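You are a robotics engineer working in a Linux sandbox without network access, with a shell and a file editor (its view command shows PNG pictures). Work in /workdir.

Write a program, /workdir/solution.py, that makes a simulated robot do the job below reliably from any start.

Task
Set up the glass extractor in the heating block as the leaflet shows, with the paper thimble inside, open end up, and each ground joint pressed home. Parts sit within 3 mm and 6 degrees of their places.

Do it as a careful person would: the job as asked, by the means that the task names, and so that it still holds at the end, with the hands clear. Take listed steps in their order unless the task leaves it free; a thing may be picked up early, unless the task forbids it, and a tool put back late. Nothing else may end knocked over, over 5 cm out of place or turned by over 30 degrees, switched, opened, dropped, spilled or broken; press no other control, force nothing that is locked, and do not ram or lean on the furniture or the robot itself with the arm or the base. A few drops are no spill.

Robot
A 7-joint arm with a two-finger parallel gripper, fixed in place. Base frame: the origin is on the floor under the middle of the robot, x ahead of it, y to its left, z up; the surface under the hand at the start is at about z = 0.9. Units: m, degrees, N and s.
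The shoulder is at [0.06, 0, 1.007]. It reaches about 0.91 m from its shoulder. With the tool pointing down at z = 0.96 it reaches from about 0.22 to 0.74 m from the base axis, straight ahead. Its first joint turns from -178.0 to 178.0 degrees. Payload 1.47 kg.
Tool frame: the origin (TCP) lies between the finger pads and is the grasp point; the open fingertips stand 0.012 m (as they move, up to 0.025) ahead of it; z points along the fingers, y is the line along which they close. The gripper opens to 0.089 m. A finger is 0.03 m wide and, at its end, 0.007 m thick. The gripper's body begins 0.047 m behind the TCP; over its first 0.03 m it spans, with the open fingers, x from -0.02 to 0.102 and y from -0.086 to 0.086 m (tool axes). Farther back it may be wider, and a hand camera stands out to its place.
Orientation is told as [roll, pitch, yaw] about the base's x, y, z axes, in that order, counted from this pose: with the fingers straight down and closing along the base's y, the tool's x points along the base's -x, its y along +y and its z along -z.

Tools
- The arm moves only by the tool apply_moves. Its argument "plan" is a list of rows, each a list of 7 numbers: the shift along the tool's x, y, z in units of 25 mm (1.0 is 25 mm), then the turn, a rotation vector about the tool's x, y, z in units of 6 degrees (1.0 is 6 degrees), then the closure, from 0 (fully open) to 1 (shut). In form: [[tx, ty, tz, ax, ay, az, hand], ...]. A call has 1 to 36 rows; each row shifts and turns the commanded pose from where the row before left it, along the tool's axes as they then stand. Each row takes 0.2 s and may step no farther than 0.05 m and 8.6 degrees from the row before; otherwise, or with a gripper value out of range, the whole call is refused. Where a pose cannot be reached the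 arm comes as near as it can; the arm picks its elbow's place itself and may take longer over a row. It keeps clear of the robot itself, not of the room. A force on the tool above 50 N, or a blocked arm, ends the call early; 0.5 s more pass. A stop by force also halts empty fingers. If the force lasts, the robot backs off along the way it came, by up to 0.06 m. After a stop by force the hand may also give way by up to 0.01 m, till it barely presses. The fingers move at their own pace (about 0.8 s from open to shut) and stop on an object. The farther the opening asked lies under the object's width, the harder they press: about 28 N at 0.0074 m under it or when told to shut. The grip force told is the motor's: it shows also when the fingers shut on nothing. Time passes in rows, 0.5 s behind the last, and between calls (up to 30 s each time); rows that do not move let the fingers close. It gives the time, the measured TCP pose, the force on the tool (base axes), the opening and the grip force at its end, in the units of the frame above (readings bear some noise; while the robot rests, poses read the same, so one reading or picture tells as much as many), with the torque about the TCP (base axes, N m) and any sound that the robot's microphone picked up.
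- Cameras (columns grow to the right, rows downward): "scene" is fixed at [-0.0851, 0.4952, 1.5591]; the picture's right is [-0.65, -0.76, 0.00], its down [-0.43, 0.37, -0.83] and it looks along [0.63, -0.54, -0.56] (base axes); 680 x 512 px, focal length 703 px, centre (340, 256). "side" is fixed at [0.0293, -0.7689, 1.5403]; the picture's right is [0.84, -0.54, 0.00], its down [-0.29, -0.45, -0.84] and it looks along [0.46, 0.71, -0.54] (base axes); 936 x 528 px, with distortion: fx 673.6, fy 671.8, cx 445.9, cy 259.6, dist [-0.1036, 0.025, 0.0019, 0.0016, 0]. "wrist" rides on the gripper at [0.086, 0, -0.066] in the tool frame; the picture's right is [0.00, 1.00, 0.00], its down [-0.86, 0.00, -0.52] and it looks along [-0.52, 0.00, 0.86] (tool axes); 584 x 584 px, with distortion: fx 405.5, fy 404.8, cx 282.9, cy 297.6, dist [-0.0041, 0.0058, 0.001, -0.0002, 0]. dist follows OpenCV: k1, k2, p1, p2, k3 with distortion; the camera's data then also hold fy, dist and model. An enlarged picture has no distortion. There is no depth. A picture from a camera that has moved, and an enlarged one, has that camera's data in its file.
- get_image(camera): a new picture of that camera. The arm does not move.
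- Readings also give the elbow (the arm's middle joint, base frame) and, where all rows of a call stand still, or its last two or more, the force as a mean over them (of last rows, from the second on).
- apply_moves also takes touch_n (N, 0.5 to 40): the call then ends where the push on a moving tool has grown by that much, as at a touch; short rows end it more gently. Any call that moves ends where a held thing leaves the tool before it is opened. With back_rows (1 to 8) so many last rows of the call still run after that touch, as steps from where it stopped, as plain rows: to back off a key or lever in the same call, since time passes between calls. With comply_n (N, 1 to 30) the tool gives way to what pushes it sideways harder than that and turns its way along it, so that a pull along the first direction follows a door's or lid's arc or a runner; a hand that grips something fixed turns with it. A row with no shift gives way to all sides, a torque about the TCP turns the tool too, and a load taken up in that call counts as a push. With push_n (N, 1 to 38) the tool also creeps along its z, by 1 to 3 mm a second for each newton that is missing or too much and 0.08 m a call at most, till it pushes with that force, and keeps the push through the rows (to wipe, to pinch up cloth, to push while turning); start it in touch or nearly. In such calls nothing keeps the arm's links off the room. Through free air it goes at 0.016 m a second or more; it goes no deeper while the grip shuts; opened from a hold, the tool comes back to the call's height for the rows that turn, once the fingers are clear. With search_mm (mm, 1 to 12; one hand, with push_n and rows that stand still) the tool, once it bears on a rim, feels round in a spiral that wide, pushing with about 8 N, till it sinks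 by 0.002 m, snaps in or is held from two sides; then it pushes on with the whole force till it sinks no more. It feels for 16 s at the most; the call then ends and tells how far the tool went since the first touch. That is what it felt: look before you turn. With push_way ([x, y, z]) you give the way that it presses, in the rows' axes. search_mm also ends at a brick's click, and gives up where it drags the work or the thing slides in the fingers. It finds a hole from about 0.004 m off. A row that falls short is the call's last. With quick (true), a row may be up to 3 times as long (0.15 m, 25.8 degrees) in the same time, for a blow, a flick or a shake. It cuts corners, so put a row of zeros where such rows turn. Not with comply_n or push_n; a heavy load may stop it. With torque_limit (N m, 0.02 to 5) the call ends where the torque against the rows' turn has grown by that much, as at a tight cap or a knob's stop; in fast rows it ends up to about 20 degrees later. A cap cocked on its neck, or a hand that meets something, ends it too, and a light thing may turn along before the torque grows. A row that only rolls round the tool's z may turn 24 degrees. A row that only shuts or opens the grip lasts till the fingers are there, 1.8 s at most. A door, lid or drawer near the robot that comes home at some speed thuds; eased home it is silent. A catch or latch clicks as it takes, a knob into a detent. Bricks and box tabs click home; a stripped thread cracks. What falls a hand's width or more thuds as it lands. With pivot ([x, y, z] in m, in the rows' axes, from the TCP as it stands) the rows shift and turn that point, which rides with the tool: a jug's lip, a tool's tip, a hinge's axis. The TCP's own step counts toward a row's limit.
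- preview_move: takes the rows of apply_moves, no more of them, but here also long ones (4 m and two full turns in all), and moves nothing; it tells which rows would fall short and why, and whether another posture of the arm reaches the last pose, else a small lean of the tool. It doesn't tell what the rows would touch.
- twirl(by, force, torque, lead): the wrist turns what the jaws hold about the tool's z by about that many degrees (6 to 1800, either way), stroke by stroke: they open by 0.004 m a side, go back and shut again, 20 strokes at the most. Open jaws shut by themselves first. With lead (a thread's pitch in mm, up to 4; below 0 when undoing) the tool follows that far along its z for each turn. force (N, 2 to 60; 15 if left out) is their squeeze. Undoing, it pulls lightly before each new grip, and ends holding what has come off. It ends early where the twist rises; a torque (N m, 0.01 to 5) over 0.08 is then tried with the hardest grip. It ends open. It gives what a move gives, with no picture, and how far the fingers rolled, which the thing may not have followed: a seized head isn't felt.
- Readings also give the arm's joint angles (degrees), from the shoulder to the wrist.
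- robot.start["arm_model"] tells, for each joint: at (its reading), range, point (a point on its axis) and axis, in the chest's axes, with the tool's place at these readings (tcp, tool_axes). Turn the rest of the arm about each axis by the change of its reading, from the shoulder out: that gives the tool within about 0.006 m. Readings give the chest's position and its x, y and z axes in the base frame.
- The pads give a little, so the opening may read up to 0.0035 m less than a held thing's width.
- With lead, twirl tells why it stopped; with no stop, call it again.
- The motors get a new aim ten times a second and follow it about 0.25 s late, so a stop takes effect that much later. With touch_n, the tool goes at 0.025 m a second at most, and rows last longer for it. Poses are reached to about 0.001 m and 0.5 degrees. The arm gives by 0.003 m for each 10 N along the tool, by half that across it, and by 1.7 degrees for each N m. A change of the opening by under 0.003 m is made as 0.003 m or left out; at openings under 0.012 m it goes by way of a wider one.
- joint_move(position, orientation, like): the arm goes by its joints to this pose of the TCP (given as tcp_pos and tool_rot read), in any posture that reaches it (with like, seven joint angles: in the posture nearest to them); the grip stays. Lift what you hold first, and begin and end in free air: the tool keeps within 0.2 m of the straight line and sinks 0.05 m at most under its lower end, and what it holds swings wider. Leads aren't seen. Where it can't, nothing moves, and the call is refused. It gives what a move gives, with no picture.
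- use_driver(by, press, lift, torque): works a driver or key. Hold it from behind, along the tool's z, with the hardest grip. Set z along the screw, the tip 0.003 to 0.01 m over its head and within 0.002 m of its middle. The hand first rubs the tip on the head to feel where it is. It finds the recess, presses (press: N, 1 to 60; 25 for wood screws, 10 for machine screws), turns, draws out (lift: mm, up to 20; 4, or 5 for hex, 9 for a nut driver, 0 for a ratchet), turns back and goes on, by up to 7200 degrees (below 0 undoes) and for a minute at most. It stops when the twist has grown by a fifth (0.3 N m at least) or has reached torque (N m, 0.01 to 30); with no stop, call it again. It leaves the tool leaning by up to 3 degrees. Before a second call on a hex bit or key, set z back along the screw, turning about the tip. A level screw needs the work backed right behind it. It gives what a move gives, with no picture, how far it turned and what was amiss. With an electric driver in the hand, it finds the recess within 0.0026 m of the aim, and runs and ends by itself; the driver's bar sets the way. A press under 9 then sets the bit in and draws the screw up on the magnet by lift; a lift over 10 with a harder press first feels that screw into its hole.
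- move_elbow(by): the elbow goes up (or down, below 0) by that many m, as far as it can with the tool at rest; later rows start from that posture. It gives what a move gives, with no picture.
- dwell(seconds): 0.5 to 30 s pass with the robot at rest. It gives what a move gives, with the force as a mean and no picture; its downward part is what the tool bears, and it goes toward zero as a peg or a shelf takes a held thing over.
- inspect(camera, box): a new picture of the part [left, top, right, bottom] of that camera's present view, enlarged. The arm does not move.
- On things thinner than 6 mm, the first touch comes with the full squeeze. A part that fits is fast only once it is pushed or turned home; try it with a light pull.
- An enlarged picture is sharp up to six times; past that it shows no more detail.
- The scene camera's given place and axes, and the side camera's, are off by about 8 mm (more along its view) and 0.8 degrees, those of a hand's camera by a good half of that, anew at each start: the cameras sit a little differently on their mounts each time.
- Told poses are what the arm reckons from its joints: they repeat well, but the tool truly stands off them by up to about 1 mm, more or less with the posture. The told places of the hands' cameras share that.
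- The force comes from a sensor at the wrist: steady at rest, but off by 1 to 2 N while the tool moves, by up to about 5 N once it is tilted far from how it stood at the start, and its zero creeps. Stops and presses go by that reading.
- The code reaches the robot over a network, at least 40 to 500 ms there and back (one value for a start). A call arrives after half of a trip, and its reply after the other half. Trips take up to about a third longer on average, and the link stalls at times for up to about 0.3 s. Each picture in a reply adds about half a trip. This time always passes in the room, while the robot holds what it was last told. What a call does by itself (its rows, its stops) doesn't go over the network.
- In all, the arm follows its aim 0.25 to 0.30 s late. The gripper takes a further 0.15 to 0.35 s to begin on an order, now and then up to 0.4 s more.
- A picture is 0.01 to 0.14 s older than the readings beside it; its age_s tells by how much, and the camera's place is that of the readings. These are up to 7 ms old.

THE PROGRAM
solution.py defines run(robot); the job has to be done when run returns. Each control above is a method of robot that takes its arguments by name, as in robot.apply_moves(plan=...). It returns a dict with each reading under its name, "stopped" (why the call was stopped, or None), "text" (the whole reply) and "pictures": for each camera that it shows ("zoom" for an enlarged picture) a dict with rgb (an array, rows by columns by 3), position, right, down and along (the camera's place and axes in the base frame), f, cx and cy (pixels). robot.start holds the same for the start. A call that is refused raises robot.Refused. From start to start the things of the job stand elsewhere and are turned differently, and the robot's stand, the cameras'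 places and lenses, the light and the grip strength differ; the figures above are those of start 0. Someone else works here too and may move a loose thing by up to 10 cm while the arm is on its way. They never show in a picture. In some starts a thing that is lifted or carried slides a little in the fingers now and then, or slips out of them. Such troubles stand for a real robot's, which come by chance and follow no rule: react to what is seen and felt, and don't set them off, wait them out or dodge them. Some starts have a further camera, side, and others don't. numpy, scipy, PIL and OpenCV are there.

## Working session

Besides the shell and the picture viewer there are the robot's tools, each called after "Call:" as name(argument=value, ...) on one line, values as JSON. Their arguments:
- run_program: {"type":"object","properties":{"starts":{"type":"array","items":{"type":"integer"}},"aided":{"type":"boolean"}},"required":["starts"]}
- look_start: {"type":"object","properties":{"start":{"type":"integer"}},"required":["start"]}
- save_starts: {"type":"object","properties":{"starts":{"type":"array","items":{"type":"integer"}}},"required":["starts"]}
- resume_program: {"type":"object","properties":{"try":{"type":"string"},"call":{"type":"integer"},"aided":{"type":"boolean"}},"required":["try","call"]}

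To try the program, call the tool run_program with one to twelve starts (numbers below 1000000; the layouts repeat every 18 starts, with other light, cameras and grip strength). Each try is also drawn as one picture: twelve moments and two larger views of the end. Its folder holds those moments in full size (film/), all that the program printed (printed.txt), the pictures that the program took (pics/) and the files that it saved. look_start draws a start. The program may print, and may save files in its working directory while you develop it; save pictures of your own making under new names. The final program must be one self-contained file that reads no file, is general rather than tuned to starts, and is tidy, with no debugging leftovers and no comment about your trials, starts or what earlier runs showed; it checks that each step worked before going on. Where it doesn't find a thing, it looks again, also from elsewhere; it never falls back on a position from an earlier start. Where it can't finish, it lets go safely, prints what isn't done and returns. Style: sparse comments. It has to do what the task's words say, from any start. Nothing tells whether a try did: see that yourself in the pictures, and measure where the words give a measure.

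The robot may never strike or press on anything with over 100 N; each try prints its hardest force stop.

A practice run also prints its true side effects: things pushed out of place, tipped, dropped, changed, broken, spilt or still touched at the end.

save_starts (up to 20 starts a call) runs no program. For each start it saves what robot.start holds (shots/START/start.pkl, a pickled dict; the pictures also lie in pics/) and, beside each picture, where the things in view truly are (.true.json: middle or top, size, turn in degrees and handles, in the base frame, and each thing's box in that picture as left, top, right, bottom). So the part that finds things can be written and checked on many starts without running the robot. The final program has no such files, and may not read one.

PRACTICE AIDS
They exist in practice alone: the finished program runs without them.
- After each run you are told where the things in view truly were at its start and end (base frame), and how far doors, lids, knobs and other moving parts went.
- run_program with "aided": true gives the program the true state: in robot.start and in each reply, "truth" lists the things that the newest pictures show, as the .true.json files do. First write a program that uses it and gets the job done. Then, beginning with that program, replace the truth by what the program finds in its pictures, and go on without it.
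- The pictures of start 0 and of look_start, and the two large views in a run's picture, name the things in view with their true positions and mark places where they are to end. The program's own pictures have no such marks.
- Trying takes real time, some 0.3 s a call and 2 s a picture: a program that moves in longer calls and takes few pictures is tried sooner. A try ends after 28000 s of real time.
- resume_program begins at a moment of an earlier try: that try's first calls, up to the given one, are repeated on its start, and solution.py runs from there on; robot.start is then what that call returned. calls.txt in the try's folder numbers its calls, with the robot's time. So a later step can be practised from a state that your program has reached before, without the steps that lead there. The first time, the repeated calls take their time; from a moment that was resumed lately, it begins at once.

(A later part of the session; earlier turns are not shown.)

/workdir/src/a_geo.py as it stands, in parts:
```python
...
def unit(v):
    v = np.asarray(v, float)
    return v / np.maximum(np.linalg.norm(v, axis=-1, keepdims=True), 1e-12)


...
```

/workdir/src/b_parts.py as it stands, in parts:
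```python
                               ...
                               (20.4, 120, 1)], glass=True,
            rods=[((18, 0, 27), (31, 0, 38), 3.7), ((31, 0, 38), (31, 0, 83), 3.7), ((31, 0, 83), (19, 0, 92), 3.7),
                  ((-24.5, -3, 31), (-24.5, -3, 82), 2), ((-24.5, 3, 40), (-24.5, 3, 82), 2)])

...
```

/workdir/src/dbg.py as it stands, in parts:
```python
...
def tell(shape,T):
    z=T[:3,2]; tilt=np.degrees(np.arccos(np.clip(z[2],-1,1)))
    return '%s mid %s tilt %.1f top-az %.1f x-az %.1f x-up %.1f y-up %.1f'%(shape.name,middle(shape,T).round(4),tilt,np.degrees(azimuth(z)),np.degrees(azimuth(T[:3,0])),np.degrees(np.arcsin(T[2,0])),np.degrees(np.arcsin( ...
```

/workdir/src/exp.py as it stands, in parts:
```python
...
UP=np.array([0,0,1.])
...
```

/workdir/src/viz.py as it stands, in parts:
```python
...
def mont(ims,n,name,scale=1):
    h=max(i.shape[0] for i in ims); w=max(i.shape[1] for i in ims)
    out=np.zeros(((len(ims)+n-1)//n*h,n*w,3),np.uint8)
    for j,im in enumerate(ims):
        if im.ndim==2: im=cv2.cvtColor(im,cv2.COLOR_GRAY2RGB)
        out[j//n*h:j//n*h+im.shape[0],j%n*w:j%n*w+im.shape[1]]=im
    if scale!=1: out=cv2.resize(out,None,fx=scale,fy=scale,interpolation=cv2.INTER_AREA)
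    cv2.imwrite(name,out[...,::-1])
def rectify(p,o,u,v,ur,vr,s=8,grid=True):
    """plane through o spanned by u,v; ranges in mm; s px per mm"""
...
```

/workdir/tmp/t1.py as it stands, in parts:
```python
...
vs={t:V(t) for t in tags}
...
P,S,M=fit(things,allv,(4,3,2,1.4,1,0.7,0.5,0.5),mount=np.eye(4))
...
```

```bash
cd /workdir; cat src/base.py src/exp.py src/viz.py src/dbg.py show.sh tmp/t1.py
```

```text
import numpy as np, time, pickle, cv2
from scipy.spatial.transform import Rotation as Rot
R0=np.diag([-1.,1,-1])
def pose(r):
    T=np.eye(4); T[:3,:3]=Rot.from_euler('xyz',r['tool_rot'],degrees=True).as_matrix()@R0; T[:3,3]=r['tcp_pos']; return T
def mk(p,rpy):
    return pose({'tcp_pos':p,'tool_rot':rpy})
def rpy(T): return [float(x) for x in Rot.from_matrix(T[:3,:3]@R0).as_euler('xyz',degrees=True)]
def rows(A,B,h,step=0.03,ang=7):
    rv=Rot.from_matrix(A[:3,:3].T@B[:3,:3]).as_rotvec(); d=B[:3,3]-A[:3,3]
    n=max(1,int(np.ceil(max(np.linalg.norm(d)/step,np.degrees(np.linalg.norm(rv))/ang))))
    out=[]; n=min(n,36)
    for i in range(n):
        R=A[:3,:3]@Rot.from_rotvec(rv*i/n).as_matrix()
        out.append([*(R.T@d/n/0.025),*(np.degrees(rv)/n/6),h])
    return [[float(x) for x in r] for r in out]
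CAM=np.eye(4); _a=np.radians(31.15)
CAM[:3,:3]=np.array([[0,1,0],[-np.cos(_a),0,-np.sin(_a)],[-np.sin(_a),0,np.cos(_a)]]).T; CAM[:3,3]=[0.086,0,-0.066]
def view(target,az,el,dist):
    """tool pose whose camera looks at target; az: heading of the view, el: degrees below level"""
    az,el=np.radians([az,el])
    a=np.array([np.cos(az)*np.cos(el),np.sin(az)*np.cos(el),-np.sin(el)])
    r=np.array([-np.sin(az),np.cos(az),0]); d=np.cross(a,r)
    C=np.eye(4); C[:3,:3]=np.array([r,d,a]).T; C[:3,3]=np.array(target)-a*dist
    return C@np.linalg.inv(CAM)
def proj(p,X):
    X=np.atleast_2d(X)-p['position']; z=X@p['along']
    return np.c_[p['cx']+p['f']*(X@p['right'])/z,p['cy']+p['f']*(X@p['down'])/z]
class Bot:
    def __init__(s,robot):
        s.robot=robot; s.r=robot.start; s.h=0; s.log=[]
        if 'arm_model' in robot.start: s.arm=Arm(robot.start)
        else: s.arm=Arm(pickle.load(open('/workdir/shots/%d/start.pkl'%START,'rb')))
    def show(s,tag,r):
        s.r=r
        ex=[l[:150] for l in r['text'].split('\n') if l.split(':')[0] not in ('time_s','tcp_pos','tool_rot','ft_force','torque','grip_width','grip_force','joint angles','elbow','chest position','chest axes','mean force') and not l.startswith('joints allow')]
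        if ex or tag not in('go','jm'): print(tag,r['tcp_pos'],r['tool_rot'],'F',r.get('mean force',r['ft_force']),'w',r['grip_width'],r['grip_force'],*[e.replace('the force on the tool changed by as much as was asked; the commanded pose now lies on the row','TOUCH')[:(40 if 'as much as' in e else 150)] for e in ex])
        return r
    def T(s): return pose(s.r)
    def go(s,B,h=None,step=0.03,tag='go',**k):
        if h is not None: s.h=h
        return s.show(tag,s.robot.apply_moves(plan=rows(s.T(),B,s.h,step),**k))
    def by(s,d,**k):
        B=s.T(); B[:3,3]+=d; return s.go(B,**k)
    def grip(s,w):
        s.h=float(np.clip(1-w/0.089,0,1)); return s.show('grip',s.robot.apply_moves(plan=[[0,0,0,0,0,0,s.h]]*3))
    def jm(s,T):
        q0=np.radians(s.r['joint angles']); az=np.arctan2(T[1,3],T[0,3]-0.06)
        seeds=np.array([[az,-0.2,0,1.6,a,1.5,b] for a in(-1,0,1) for b in (-2.5,-1.2,0,1.2,2.5)])
        q,ok=s.arm.ik(np.tile(T,(len(seeds),1,1)),seeds)
        c=np.abs(q[:,2])+0.3*np.abs(q[:,4])+0.2*np.abs(q[:,6])+100*~ok
        q=q[np.argmin(c)]
        r=s.robot.joint_move(position=[float(x) for x in T[:3,3]],orientation=rpy(T),like=[float(x) for x in np.degrees(q)])
        return s.show('jm',r)
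    def pic(s,cam,X,size,tag=''):
        p=s.robot.start['pictures'][cam] if cam!='wrist' and cam in s.robot.start.get('pictures',{}) else None
        if cam=='wrist':
            C=s.T()@CAM; p=dict(position=C[:3,3],right=C[:3,0],down=C[:3,1],along=C[:3,2],f=405,cx=283,cy=297)
        elif p is None: p=pickle.load(open('/workdir/shots/%d/start.pkl'%START,'rb'))['pictures'][cam]
        u,v=proj(p,X)[0]; h=p['f']*size/2/((np.array(X)-p['position'])@p['along'])
        r=s.robot.inspect(camera=cam,box=[int(max(0,u-h)),int(max(0,v-h)),int(min(u+h,584 if cam=="wrist" else 680)),int(min(v+h,584 if cam=="wrist" else 512))])
        s.log.append((tag,s.r,r['pictures']['zoom'],r.get('truth')))
        for t in r.get('truth',[]):
            if tag and tag in t['name']: print('   ',t['name'],t['centre'],t['yaw'],t['tilt'],t['foot_top_z'])
        pickle.dump(s.log,open('log.pkl','wb'))
def frame(p,z,x):
    z=np.array(z,float); z/=np.linalg.norm(z); x=np.array(x,float); x-=z*(x@z); x/=np.linalg.norm(x)
    T=np.eye(4); T[:3,:3]=np.array([x,np.cross(z,x),z]).T; T[:3,3]=p; return T
def dr(a): a=np.radians(a); return np.array([np.cos(a),np.sin(a),0])
UP=np.array([0,0,1.])

def carry(G,A,B): return B@np.linalg.inv(A)@G
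def up(T,h): T=T.copy(); T[2,3]+=h; return T
import cv2, numpy as np
def mont(ims,n,name,scale=1):
    h=max(i.shape[0] for i in ims); w=max(i.shape[1] for i in ims)
    out=np.zeros(((len(ims)+n-1)//n*h,n*w,3),np.uint8)
    for j,im in enumerate(ims):
        if im.ndim==2: im=cv2.cvtColor(im,cv2.COLOR_GRAY2RGB)
        out[j//n*h:j//n*h+im.shape[0],j%n*w:j%n*w+im.shape[1]]=im
    if scale!=1: out=cv2.resize(out,None,fx=scale,fy=scale,interpolation=cv2.INTER_AREA)
    cv2.imwrite(name,out[...,::-1])
def rectify(p,o,u,v,ur,vr,s=8,grid=True):
    """plane through o spanned by u,v; ranges in mm; s px per mm"""
    U,V=np.meshgrid(np.arange(ur[0]*s,ur[1]*s)/s,np.arange(vr[0]*s,vr[1]*s)/s)
    X=np.array(o)+U[...,None]*1e-3*np.array(u)+V[...,None]*1e-3*np.array(v)-p['position']
    z=X@p['along']
    im=cv2.remap(p['rgb'],(p['cx']-0.5+p['f']*(X@p['right'])/z).astype('f4'),(p['cy']-0.5+p['f']*(X@p['down'])/z).astype('f4'),cv2.INTER_CUBIC)
    if grid:
        ov=im.copy()
        for a in range(ur[0],ur[1]):
            if a%10==0: cv2.line(ov,((a-ur[0])*s,0),((a-ur[0])*s,9999),(0,255,255),1); cv2.putText(im,str(a),((a-ur[0])*s+2,12),0,0.45,(255,0,255),1);cv2.putText(ov,str(a),((a-ur[0])*s+2,12),0,0.45,(255,0,255),1)
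        for a in range(vr[0],vr[1]):
            if a%10==0: cv2.line(ov,(0,(a-vr[0])*s),(9999,(a-vr[0])*s),(0,255,255),1); cv2.putText(im,str(a),(2,(a-vr[0])*s-2),0,0.45,(255,0,255),1);cv2.putText(ov,str(a),(2,(a-vr[0])*s-2),0,0.45,(255,0,255),1)
        im=cv2.addWeighted(im,0.75,ov,0.25,0)
    return im
import sys,pickle,time
sys.path.insert(0,'/workdir/src')
from viz import *
def draw(view,items,col=(0,255,0)):
    im=view.rgb.copy()
    im[view.covered>0]=im[view.covered>0]//2+np.array([0,0,60],np.uint8)
    for shape,T in items:
        p,t,w=(a[0] for a in shape.outline(local(T,view.camera[None,:3,3])))
        p=placed(T,p); t=t@T[:3,:3].T
        a=view.project(p); d=unit(view.project(p+t*1e-4)-a)*3
        for i in np.where(w>0)[0]:
            if np.abs(a[i]).max()<3000: cv2.line(im,tuple(((a[i]-d[i])*16).astype(int)),tuple(((a[i]+d[i])*16).astype(int)),col,1,cv2.LINE_AA,4)
    return im
def tell(shape,T):
    z=T[:3,2]; tilt=np.degrees(np.arccos(np.clip(z[2],-1,1)))
    return '%s mid %s tilt %.1f top-az %.1f x-az %.1f x-up %.1f y-up %.1f'%(shape.name,middle(shape,T).round(4),tilt,np.degrees(azimuth(z)),np.degrees(azimuth(T[:3,0])),np.degrees(np.arcsin(T[2,0])),np.degrees(np.arcsin(T[2,1])))
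d=$(ls -d runs/* | tail -1); echo $d; cat $d/printed.txt | sed "s/'//g; s/, mean force: None//; s/, stopped: None//"
python3 -c "
import sys; sys.path.insert(0,'src')
from viz import *; import pickle
L=pickle.load(open('$d/log.pkl','rb'))
ims=[l[2]['rgb'] for l in L]
ims=[i[:,max(0,(i.shape[1]-584)//2):][:,:584] for i in ims]
mont(ims,5,'tmp/a.png',0.65)
"
for f in ['a_geo','b_parts','c_vision','dbg']: exec(open(f'/workdir/src/{f}.py').read())
L=pickle.load(open('runs/004_start0/log.pkl','rb'))
def V(tag): return [View(l[2]) for l in L if l[0]==tag]
d=lambda a: heading(np.radians(a))
xy=freedom([(0.01,0,0),(0,0.01,0)]); xyt=freedom([(0.01,0,0),(0,0.01,0)],[(0,0,0.05)])
six=freedom(np.eye(3)*0.005,np.eye(3)*0.1)
tags=['holder','block','flask','thimble','tube','cond','body']
vs={t:V(t) for t in tags}
things=[(HOLDER,frame([0.536,-0.297,0.9],UP,d(-101)),xyt),(BLOCK,frame([0.53,-0.064,0.9]),xy),(FLASK,frame([0.454,0.128,0.9]),xy),(THIMBLE,frame([0.341,0.145,0.9]),xy),(TUBE,frame([0.521,-0.375,0.921]),xy),
 (CONDENSER,frame(np.array([0.3929,-0.081,0.919])-0.0595*d(105),d(105),UP*0.93+0.36*d(15)),six),(BODY,frame(np.array([0.6266,-0.3376,0.919])-0.06*d(24),d(24),d(114)-0.27*UP),six)]
allv=sum(vs.values(),[])
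t=time.time()
P,S,M=fit(things,allv,(4,3,2,1.4,1,0.7,0.5,0.5),mount=np.eye(4))
print(time.time()-t,M[:3,3]*1000,np.degrees(Rotation.from_matrix(M[:3,:3]).as_rotvec()))
ims=[]
for (s,_,_),T,tag in zip(things,P,tags):
    print(tell(s,T),[round(float(support(s,T[None],[v],0.0005)[0]),2) for v in vs[tag]])
    ims+=[draw(v,[(s,T)]) for v in (vs[tag][0],vs[tag][-1])[:1 if tag in('holder','block') else 2]]
mont(ims,4,'tmp/a.png',0.85)
```

```bash
cd /workdir; ls shots/0 shots/0/pics; python3 -c "
import json,pickle
d=json.load(open('shots/0/pics/'+sorted(__import__('os').listdir('shots/0/pics'))[2]))
print(json.dumps(d)[:3000])
s=pickle.load(open('shots/0/start.pkl','rb'))
print(s.keys()); print(s['arm_model']); print(s['text'][:1500]); print({k:(v.keys()) for k,v in s['pictures'].items()})
"
```

```text
shots/0:
pics
start.pkl

shots/0/pics:
000_scene.json
000_scene.png
000_scene.true.json
000_side.json
000_side.png
000_side.true.json
000_wrist.json
000_wrist.png
000_wrist.true.json
{"time_s": 0.0, "things": [{"name": "heating block", "centre": [0.53, -0.064, 0.923], "size": [0.12, 0.12, 0.046], "yaw": -91.0, "tilt": 0, "foot_top_z": [0.9, 0.946], "box": [321, 253, 403, 325]}, {"name": "extraction flask", "centre": [0.454, 0.128, 0.942], "size": [0.056, 0.056, 0.085], "yaw": 47.0, "tilt": 0, "foot_top_z": [0.9, 0.985], "box": [264, 330, 310, 404]}, {"name": "paper thimble", "centre": [0.341, 0.145, 0.93], "size": [0.027, 0.027, 0.06], "yaw": -100.0, "tilt": 0, "foot_top_z": [0.9, 0.96], "box": [322, 405, 347, 457]}, {"name": "extractor body", "centre": [0.625, -0.334, 0.918], "size": [0.061, 0.041, 0.12], "yaw": 114.0, "tilt": 89, "foot_top_z": [0.89, 0.947], "box": [406, 185, 475, 218]}, {"name": "coil condenser", "centre": [0.404, -0.078, 0.915], "size": [0.038, 0.063, 0.119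], "yaw": 15.0, "tilt": 90, "foot_top_z": [0.886, 0.943], "box": [401, 302, 467, 364]}, {"name": "drying tube", "centre": [0.521, -0.375, 0.948], "size": [0.026, 0.026, 0.055], "yaw": -101.0, "tilt": 0, "foot_top_z": [0.921, 0.976], "box": [496, 188, 515, 216]}, {"name": "glassware holder", "centre": [0.536, -0.297, 0.918], "size": [0.24, 0.08, 0.036], "yaw": -101.0, "tilt": 0, "foot_top_z": [0.9, 0.936], "box": [391, 199, 539, 276]}, {"name": "leaflet", "centre": [0.733, 0.06, 1.033], "size": [0.42, 0.193, 0.265], "yaw": -90.0, "tilt": 0, "foot_top_z": [0.9, 1.165], "box": [30, 68, 358, 362]}]}
dict_keys(['stopped', 'text', 'time_s', 'tcp_pos', 'tool_rot', 'ft_force', 'torque', 'grip_width', 'grip_force', 'joint angles', 'elbow', 'chest position', 'chest axes', 'pictures', 'arm_model'])
{'at': [-31.39, -4.71, 2.5, 85.08, 0.23, 99.56, 151.05], 'range': [[-175.0, 175.0], [-116.0, 118.0], [-175.0, 175.0], [-3.0, 181.0], [-175.0, 175.0], [-95.0, 178.0], [-175.0, 175.0]], 'point': [[0.06, 0.0, 0.0], [0.06, 0.0, 0.0], [0.0395, 0.0125, 0.292], [0.0853, -0.0128, 0.2963], [0.3698, -0.1693, 0.4299], [0.3698, -0.1693, 0.4299], [0.4365, -0.206, 0.333]], 'axis': [[0.0, 0.0, 1.0], [0.5208, 0.8537, 0.0], [-0.07, 0.0427, 0.9966], [0.4832, 0.8755, -0.0036], [0.8635, -0.4759, 0.167], [0.4827, 0.8758, 0.0003], [0.0011, -0.0002, -1.0]], 'slides': [False, False, False, False, False, False, False], 'tcp': [0.4367, -0.206, 0.1832], 'tool_axes': [[-1.0, -0.0015, -0.0011], [-0.0015, 1.0, -0.0002], [0.0011, -0.0002, -1.0]]}
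time_s: 0.0
tcp_pos: [0.4368, -0.2059, 1.1901]
tool_rot: [0.0, -0.1, 0.1]
ft_force: [0.0, 0.0, 0.0]
torque: [0.0, 0.0, 0.0]
grip_width: 0.0887
grip_force: 0.1
joint angles: [-31.4, -4.7, 2.5, 85.1, 0.2, 99.6, 151.1]
elbow: [0.085, -0.0129, 1.3031]
chest position: [0.0001, -0.0001, 1.0069]
chest axes: [[1.0, 0.0004, 0.0], [-0.0004, 1.0, 0.0], [0.0, 0.0, 1.0]]
{'scene': dict_keys(['position', 'right', 'down', 'along', 'f', 'cx', 'cy', 'age_s', 'rgb']), 'wrist': dict_keys(['position', 'right', 'down', 'along', 'f', 'cx', 'cy', 'fy', 'dist', 'model', 'age_s', 'rgb']), 'side': dict_keys(['position', 'right', 'down', 'along', 'f', 'cx', 'cy', 'fy', 'dist', 'model', 'age_s', 'rgb'])}
```

View /workdir/start0/pics/000_scene.png

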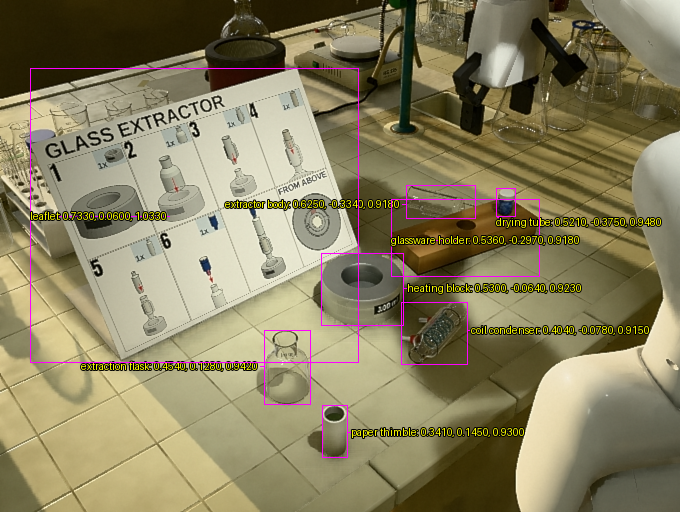

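View /workdir/tmp/a.png

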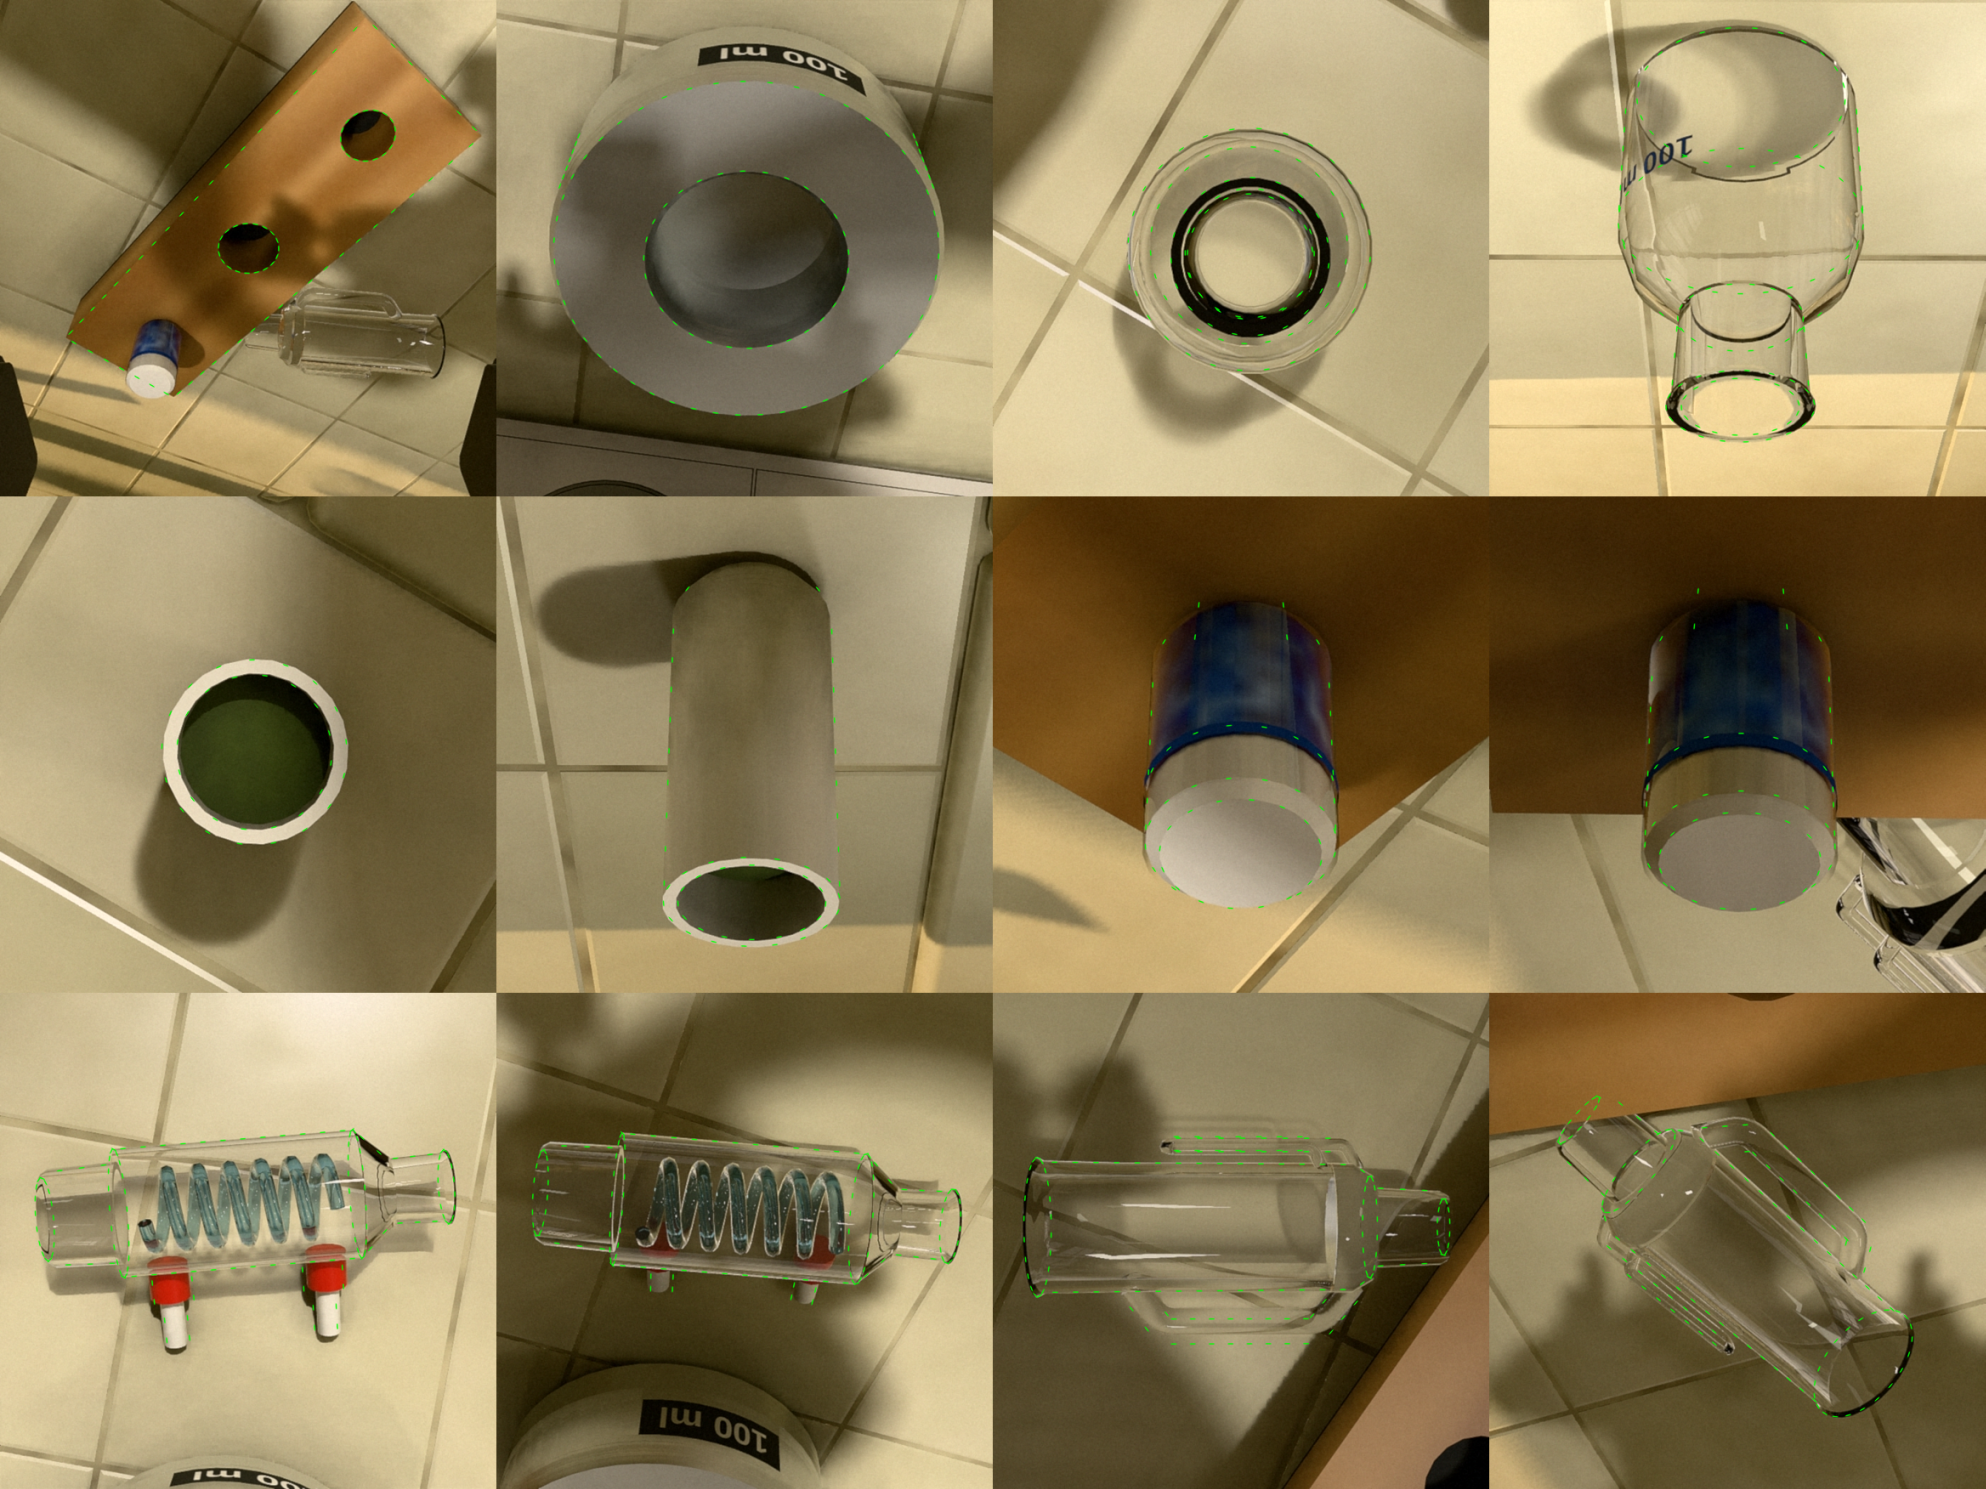

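```bash
cd /workdir; cat > tmp/lay.py <<'E'
import json,pickle,numpy as np,glob
for s in range(18):
    st=pickle.load(open(f'shots/{s}/start.pkl','rb'))
    th={}
    for f in glob.glob(f'shots/{s}/pics/*.true.json'):
        for t in json.load(open(f))['things']: th[t['name']]=t
    p=st['pictures']['scene']; a=np.array(p['along']); o=np.array(p['position']); aim=o+a*(0.9-o[2])/a[2]
    sh=np.array([0.06,0])
    def pol(c): d=np.array(c[:2])-sh; return '%.2f/%4d'%(np.hypot(*d),np.degrees(np.arctan2(d[1],d[0])))
    print('%2d'%s,'aim',pol(aim),'tcp',pol(st['tcp_pos']),'%.2f'%st['tcp_pos'][2],' '.join(n.split()[-1][:4]+' '+pol(t['centre']) for n,t in sorted(th.items())))
E
python3 tmp/lay.py
```

```text
 0 aim 0.60/ -12 tcp 0.43/ -28 1.19 cond 0.35/ -12 tube 0.59/ -39 flas 0.41/  17 body 0.66/ -30 hold 0.56/ -31 bloc 0.47/  -7 leaf 0.68/   5 thim 0.32/  27
 1 aim 0.53/ -10 tcp 0.28/ -46 1.25 cond 0.46/   6 tube 0.61/ -24 flas 0.59/  33 body 0.58/   9 bloc 0.42/  -8 thim 0.51/  21
 2 aim 0.64/ -21 tcp 0.35/ -29 1.18 cond 0.68/ -22 tube 0.59/ -24 flas 0.52/  19 body 0.62/  -6 hold 0.56/ -16 bloc 0.41/  -5 thim 0.55/   4
 3 aim 0.60/ -59 tcp 0.45/ -27 1.18 cond 0.68/ -96 tube 0.69/ -89 flas 0.47/ -32 body 0.77/ -85 bloc 0.51/ -52 thim 0.60/ -32
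 4 aim 0.49/ -15 tcp 0.37/ -27 1.17 cond 0.59/ -10 tube 0.56/ -31 flas 0.48/   3 body 0.49/  17 hold 0.53/ -23 bloc 0.39/ -23 thim 0.56/  16
 5 aim 0.42/  -8 tcp 0.27/  25 1.26 cond 0.38/ -37 tube 0.62/ -41 flas 0.50/ -11 body 0.50/ -50 bloc 0.35/  -6 thim 0.42/  16
 6 aim 0.53/   4 tcp 0.38/  36 1.20 cond 0.36/ -46 tube 0.38/ -34 flas 0.45/  35 body 0.44/ -40 bloc 0.45/  13 leaf 0.71/  19 thim 0.34/  24
 7 aim 0.50/ -17 tcp 0.31/ -42 1.22 cond 0.44/ -27 tube 0.59/ -29 flas 0.50/  18 body 0.42/ -17 hold 0.56/ -22 bloc 0.44/   4 thim 0.59/  21
 8 aim 0.62/ -10 tcp 0.36/ -22 1.26 cond 0.60/ -17 tube 0.55/ -24 flas 0.49/  34 body 0.40/ -12 hold 0.52/ -16 bloc 0.47/  16 thim 0.58/  33
 9 aim 0.68/  13 tcp 0.47/  48 1.17 cond 0.43/  16 tube 0.61/ -20 flas 0.40/   4 body 0.71/ -23 bloc 0.53/   8 thim 0.66/  33
10 aim 0.49/   9 tcp 0.34/  33 1.23 cond 0.55/ -39 tube 0.46/ -37 flas 0.55/  20 body 0.36/ -24 bloc 0.48/   3 thim 0.45/  23
11 aim 0.56/   6 tcp 0.35/  16 1.16 cond 0.56/   2 tube 0.57/ -32 flas 0.59/  24 body 0.47/  26 hold 0.54/ -25 bloc 0.41/   1 thim 0.52/  -5
12 aim 0.42/  -3 tcp 0.42/ -40 1.22 cond 0.44/ -23 tube 0.56/ -35 flas 0.59/  21 body 0.61/ -29 hold 0.53/ -27 bloc 0.48/   5 thim 0.56/  39
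13 aim 0.51/  -6 tcp 0.35/  -3 1.18 cond 0.48/   1 tube 0.53/ -21 flas 0.60/  31 body 0.58/ -28 hold 0.48/ -14 bloc 0.45/  22 thim 0.52/  34
14 aim 0.47/  17 tcp 0.37/  44 1.17 cond 0.32/  -7 tube 0.43/ -22 flas 0.70/  34 body 0.36/ -26 hold 0.40/ -11 bloc 0.43/  26 thim 0.51/   3
15 aim 0.67/  13 tcp 0.44/  40 1.15 cond 0.64/  -1 tube 0.64/ -32 flas 0.51/  21 body 0.63/ -12 bloc 0.46/   1 thim 0.64/  19
16 aim 0.61/   0 tcp 0.26/  -7 1.25 cond 0.62/ -15 tube 0.53/ -23 flas 0.55/  29 body 0.38/  -1 hold 0.51/ -14 bloc 0.53/  14 thim 0.37/  17
17 aim 0.57/  22 tcp 0.41/  53 1.21 cond 0.63/   2 tube 0.57/ -21 flas 0.41/ -12 body 0.52/  29 bloc 0.61/  14 thim 0.61/  27
```

```bash
cd /workdir; cat > tmp/t2.py <<'E'
exec(open('tmp/t1.py').read().split('ims=[]')[0])
import os
T=P[6]; print(tell(BODY,T)); print(len(vs['body']),len(vs['cond']))
ims=[]
z=T[:3,2]; lev=unit(np.cross(UP,z))
for roll in (-15,):
    x=lev*np.cos(np.radians(roll))+UP*np.sin(np.radians(roll))
    for v in vs['body']:
        p=dict(rgb=v.rgb,position=v.camera[:3,3],right=v.camera[:3,0],down=v.camera[:3,1],along=v.camera[:3,2],f=v.f,cx=v.centre[0]+.5,cy=v.centre[1]+.5)
        ims.append(rectify(p,T[:3,3],z,x,(-5,125),(-35,42),7))
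mont(ims,2,'tmp/a.png')
E
python3 tmp/t2.py
```

```text
6.472597122192383 [-0.11491127  1.81167977 -3.81372692] [ 0.21686498 -0.01352289 -0.22018604]
extractor body mid [ 0.6277 -0.3368  0.9182] tilt 89.1 top-az 24.2 x-az 114.1 x-up -2.3 y-up 87.5
2 4
```

View /workdir/tmp/a.png

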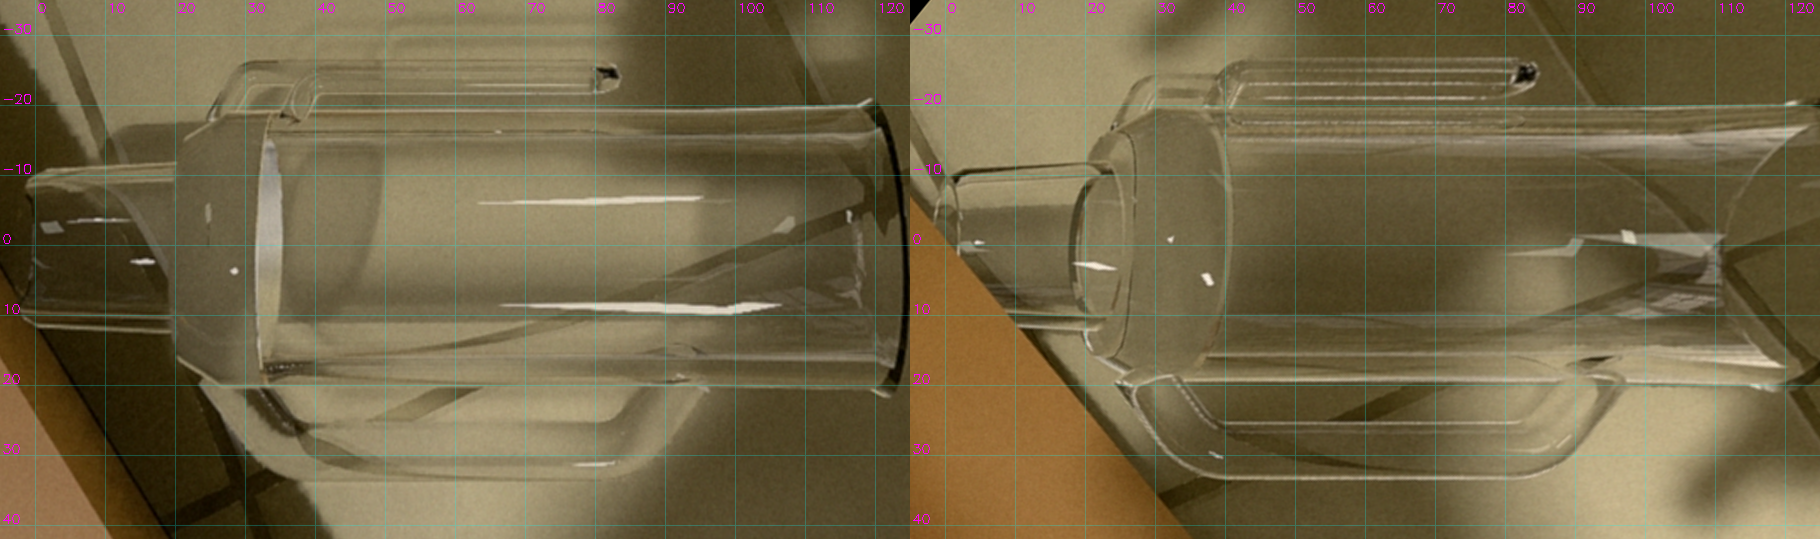

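```bash
cd /workdir; python3 - <<'E'
s=open('src/b_parts.py').read()
s=s.replace("""rods=[((18, 0, 27), (31, 0, 38), 3.7), ((31, 0, 38), (31, 0, 83), 3.7), ((31, 0, 83), (19, 0, 92), 3.7),
                  ((-24.5, -3, 31), (-24.5, -3, 82), 2), ((-24.5, 3, 40), (-24.5, 3, 82), 2)])""",
"""rods=[((19, 0, 27.5), (29.4, 0, 37.5), 4), ((29.4, 0, 37.5), (29.4, 0, 84), 4), ((29.4, 0, 84), (19, 0, 92), 4),
                  ((-23, -2.7, 31), (-23, -2.7, 82), 2), ((-23, 2.7, 40), (-23, 2.7, 82), 2)])""")
open('src/b_parts.py','w').write(s)
E
python3 tmp/t1.py; python3 - <<'E'
import pickle,numpy as np
for s in (0,3):
    st=pickle.load(open(f'/workdir/shots/{s}/start.pkl','rb')); print(st['arm_model'],st['chest axes'],st['chest position'])
E
tail -20 runs/011_start26/calls.txt; grep -h "push" runs/00[5-9]*/calls.txt | head; cat runs/008_start8/printed.txt | cut -c1-200 | tail -40
```

```text
5.756014347076416 [-0.23221806  1.77860946 -3.7989432 ] [ 0.194515   -0.00213162 -0.2246908 ]
holder mid [ 0.5364 -0.2961  0.918 ] tilt 0.0 top-az 0.0 x-az -101.0 x-up 0.0 y-up 0.0 [0.7]
heating block mid [ 0.5312 -0.0632  0.923 ] tilt 0.0 top-az 0.0 x-az 0.0 x-up 0.0 y-up 0.0 [0.52, 0.58]
flask mid [0.4541 0.129  0.9425] tilt 0.0 top-az 0.0 x-az 0.0 x-up 0.0 y-up 0.0 [0.49, 0.47, 0.49, 0.51]
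thimble mid [0.341  0.1455 0.93  ] tilt 0.0 top-az 0.0 x-az 0.0 x-up 0.0 y-up 0.0 [0.4, 0.57, 0.54]
drying tube mid [ 0.5213 -0.3748  0.9485] tilt 0.0 top-az 0.0 x-az 0.0 x-up 0.0 y-up 0.0 [0.6, 0.65]
condenser mid [ 0.3935 -0.0804  0.919 ] tilt 90.0 top-az 104.9 x-az 14.8 x-up 75.2 y-up -14.8 [0.94, 0.79, 0.83, 0.53]
extractor body mid [ 0.6278 -0.337   0.918 ] tilt 88.7 top-az 24.3 x-az 114.0 x-up -10.3 y-up 79.7 [0.67, 0.76]
{'at': [-31.39, -4.71, 2.5, 85.08, 0.23, 99.56, 151.05], 'range': [[-175.0, 175.0], [-116.0, 118.0], [-175.0, 175.0], [-3.0, 181.0], [-175.0, 175.0], [-95.0, 178.0], [-175.0, 175.0]], 'point': [[0.06, 0.0, 0.0], [0.06, 0.0, 0.0], [0.0395, 0.0125, 0.292], [0.0853, -0.0128, 0.2963], [0.3698, -0.1693, 0.4299], [0.3698, -0.1693, 0.4299], [0.4365, -0.206, 0.333]], 'axis': [[0.0, 0.0, 1.0], [0.5208, 0.8537, 0.0], [-0.07, 0.0427, 0.9966], [0.4832, 0.8755, -0.0036], [0.8635, -0.4759, 0.167], [0.4827, 0.8758, 0.0003], [0.0011, -0.0002, -1.0]], 'slides': [False, False, False, False, False, False, False], 'tcp': [0.4367, -0.206, 0.1832], 'tool_axes': [[-1.0, -0.0015, -0.0011], [-0.0015, 1.0, -0.0002], [0.0011, -0.0002, -1.0]]} [[1.0, 0.0004, 0.0], [-0.0004, 1.0, 0.0], [0.0, 0.0, 1.0]] [0.0001, -0.0001, 1.0069]
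{'at': [-27.81, -1.57, 0.29, 83.33, 0.05, 98.29, 152.52], 'range': [[-175.0, 175.0], [-116.0, 118.0], [-175.0, 175.0], [-3.0, 181.0], [-175.0, 175.0], [-95.0, 178.0], [-175.0, 175.0]], 'point': [[0.06, 0.0, 0.0], [0.06, 0.0, 0.0], [0.0529, 0.0037, 0.2929], [0.0994, -0.0205, 0.2943], [0.3902, -0.172, 0.4201], [0.3902, -0.172, 0.4201], [0.4576, -0.207, 0.3231]], 'axis': [[0.0, 0.0, 1.0], [0.4666, 0.8845, 0.0], [-0.0242, 0.0128, 0.9996], [0.4621, 0.8868, -0.0001], [0.8777, -0.4573, 0.1434], [0.462, 0.8869, 0.0008], [-0.0004, 0.0011, -1.0]], 'slides': [False, False, False, False, False, False, False], 'tcp': [0.4575, -0.2069, 0.1733], 'tool_axes': [[-1.0, 0.0007, 0.0004], [0.0007, 1.0, 0.0011], [-0.0004, 0.0011, -1.0]]} [[1.0, -0.0002, 0.0], [0.0002, 1.0, 0.0], [0.0, 0.0, 1.0]] [-0.0001, -0.0001, 1.007]
64 122.5 s joint_move
65 123.7 s apply_moves
66 123.8 s inspect
67 123.9 s inspect
68 128.9 s apply_moves
69 129.0 s inspect
70 130.7 s apply_moves
71 132.3 s apply_moves
72 133.9 s apply_moves
73 135.6 s apply_moves
74 137.2 s apply_moves
75 140.1 s apply_moves
76 141.3 s apply_moves
77 142.6 s apply_moves
78 142.7 s inspect
79 146.1 s joint_move
80 148.1 s apply_moves
81 150.3 s apply_moves
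82 151.8 s apply_moves
83 153.4 s dwell
grip [0.5452, -0.0472, 1.0297] [-0.2, -45.3, -63.8] F [0.11, 0.19, 0.28] w 0.0597 0.1
    extractor body [0.556, -0.063, 0.974] -6.0 0 [0.914, 1.034]
grip [0.5512, -0.061, 1.03] [0.0, 0.0, 175.4] F [0.55, 0.23, 0.21] w 0.0405 26.9
    extractor body [0.556, -0.061, 0.974] -6.0 0 [0.914, 1.034]
go [0.5516, -0.0615, 1.1695] [-0.4, 0.1, 175.4] F [-0.2, 0.3, -0.4] w 0.0297 0.5 stopped in row 5: the held thing left the tool; the commanded pose is now the measured one
    extractor body [0.624, -0.038, 0.94] -103.0 113 [0.883, 0.997]
nominal [0.509 0.129 1.093]
    extractor body [0.624, -0.038, 0.94] -103.0 113 [0.883, 0.997]
push 4 [0.5101, 0.1289, 1.0788] [0.1, 0.0, -85.7] F [0.42, -0.01, -0.05] w 0.0 21.9
push 8 [0.5096, 0.1299, 1.0618] [0.0, 0.0, -85.7] F [0.61, 0.24, -0.27] w 0.0 22.0
push 12 [0.5097, 0.1291, 1.0363] [0.0, 0.0, -85.7] F [0.71, 0.1, -0.16] w 0.0 21.9
push 16 [0.5095, 0.1294, 1.0062] [0.0, 0.0, -85.7] F [0.72, 0.15, -0.29] w 0.0 22.0
push 20 [0.5096, 0.1293, 0.9762] [0.0, 0.0, -85.7] F [0.56, 0.2, -0.23] w 0.0 21.6
push 25 [0.5096, 0.1292, 0.9462] [0.0, 0.0, -85.7] F [0.59, 0.26, -0.13] w 0.0 21.9
    extractor body [0.624, -0.038, 0.94] -103.0 113 [0.883, 0.997]
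grip [0.5095, 0.1291, 0.9483] [0.1, 0.2, -85.8] F [0.34, -0.95, 0.53] w 0.0573 0.1
    extractor body [0.624, -0.038, 0.94] -103.0 113 [0.883, 0.997]
grip [0.5396, 0.3153, 0.974] [-0.1, -0.4, -80.1] F [0.5, -0.03, -0.28] w 0.0264 17.6
go [0.5388, 0.314, 1.1772] [0.0, -0.3, -80.0] F [0.5, 0.0, -0.5] w 0.0264 17.4 out of reach, approached as far as the arm can: row 8 (row 8: the arm is stretched; short by 0.017 m and 0.0 degrees)
dwell [0.539, 0.3141, 1.1774] [0.1, -0.2, -80.1] F [0.56, 0.07, -0.49] w 0.0264 17.8
    paper thimble [0.509, 0.131, 1.15] -2.0 2 [1.12, 1.181]
    paper thimble [0.509, 0.132, 1.081] -2.0 2 [1.05, 1.111]
grip [0.5093, 0.1295, 1.1243] [-0.1, 0.2, -80.1] F [0.32, 0.2, -0.18] w 0.0396 0.1 heard: thud
    paper thimble [0.509, 0.132, 0.944] -15.0 0 [0.914, 0.974]
Traceback (most recent call last):
  File "solution.py", line 162, in run
    b.jm(up(G,0.2)); b.grip(0.05); b.go(up(G,0.04)); b.go(G,step=0.002,touch_n=5); b.pic('wrist',c,0.16,'cond')
    ~~~~^^^^^^^^^^^
  File "solution.py", line 101, in jm
    r=s.robot.joint_move(position=[float(x) for x in T[:3,3]],orientation=rpy(T),like=[float(x) for x in np.degrees(q)])
Refused: it found no way there; nothing moved
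```

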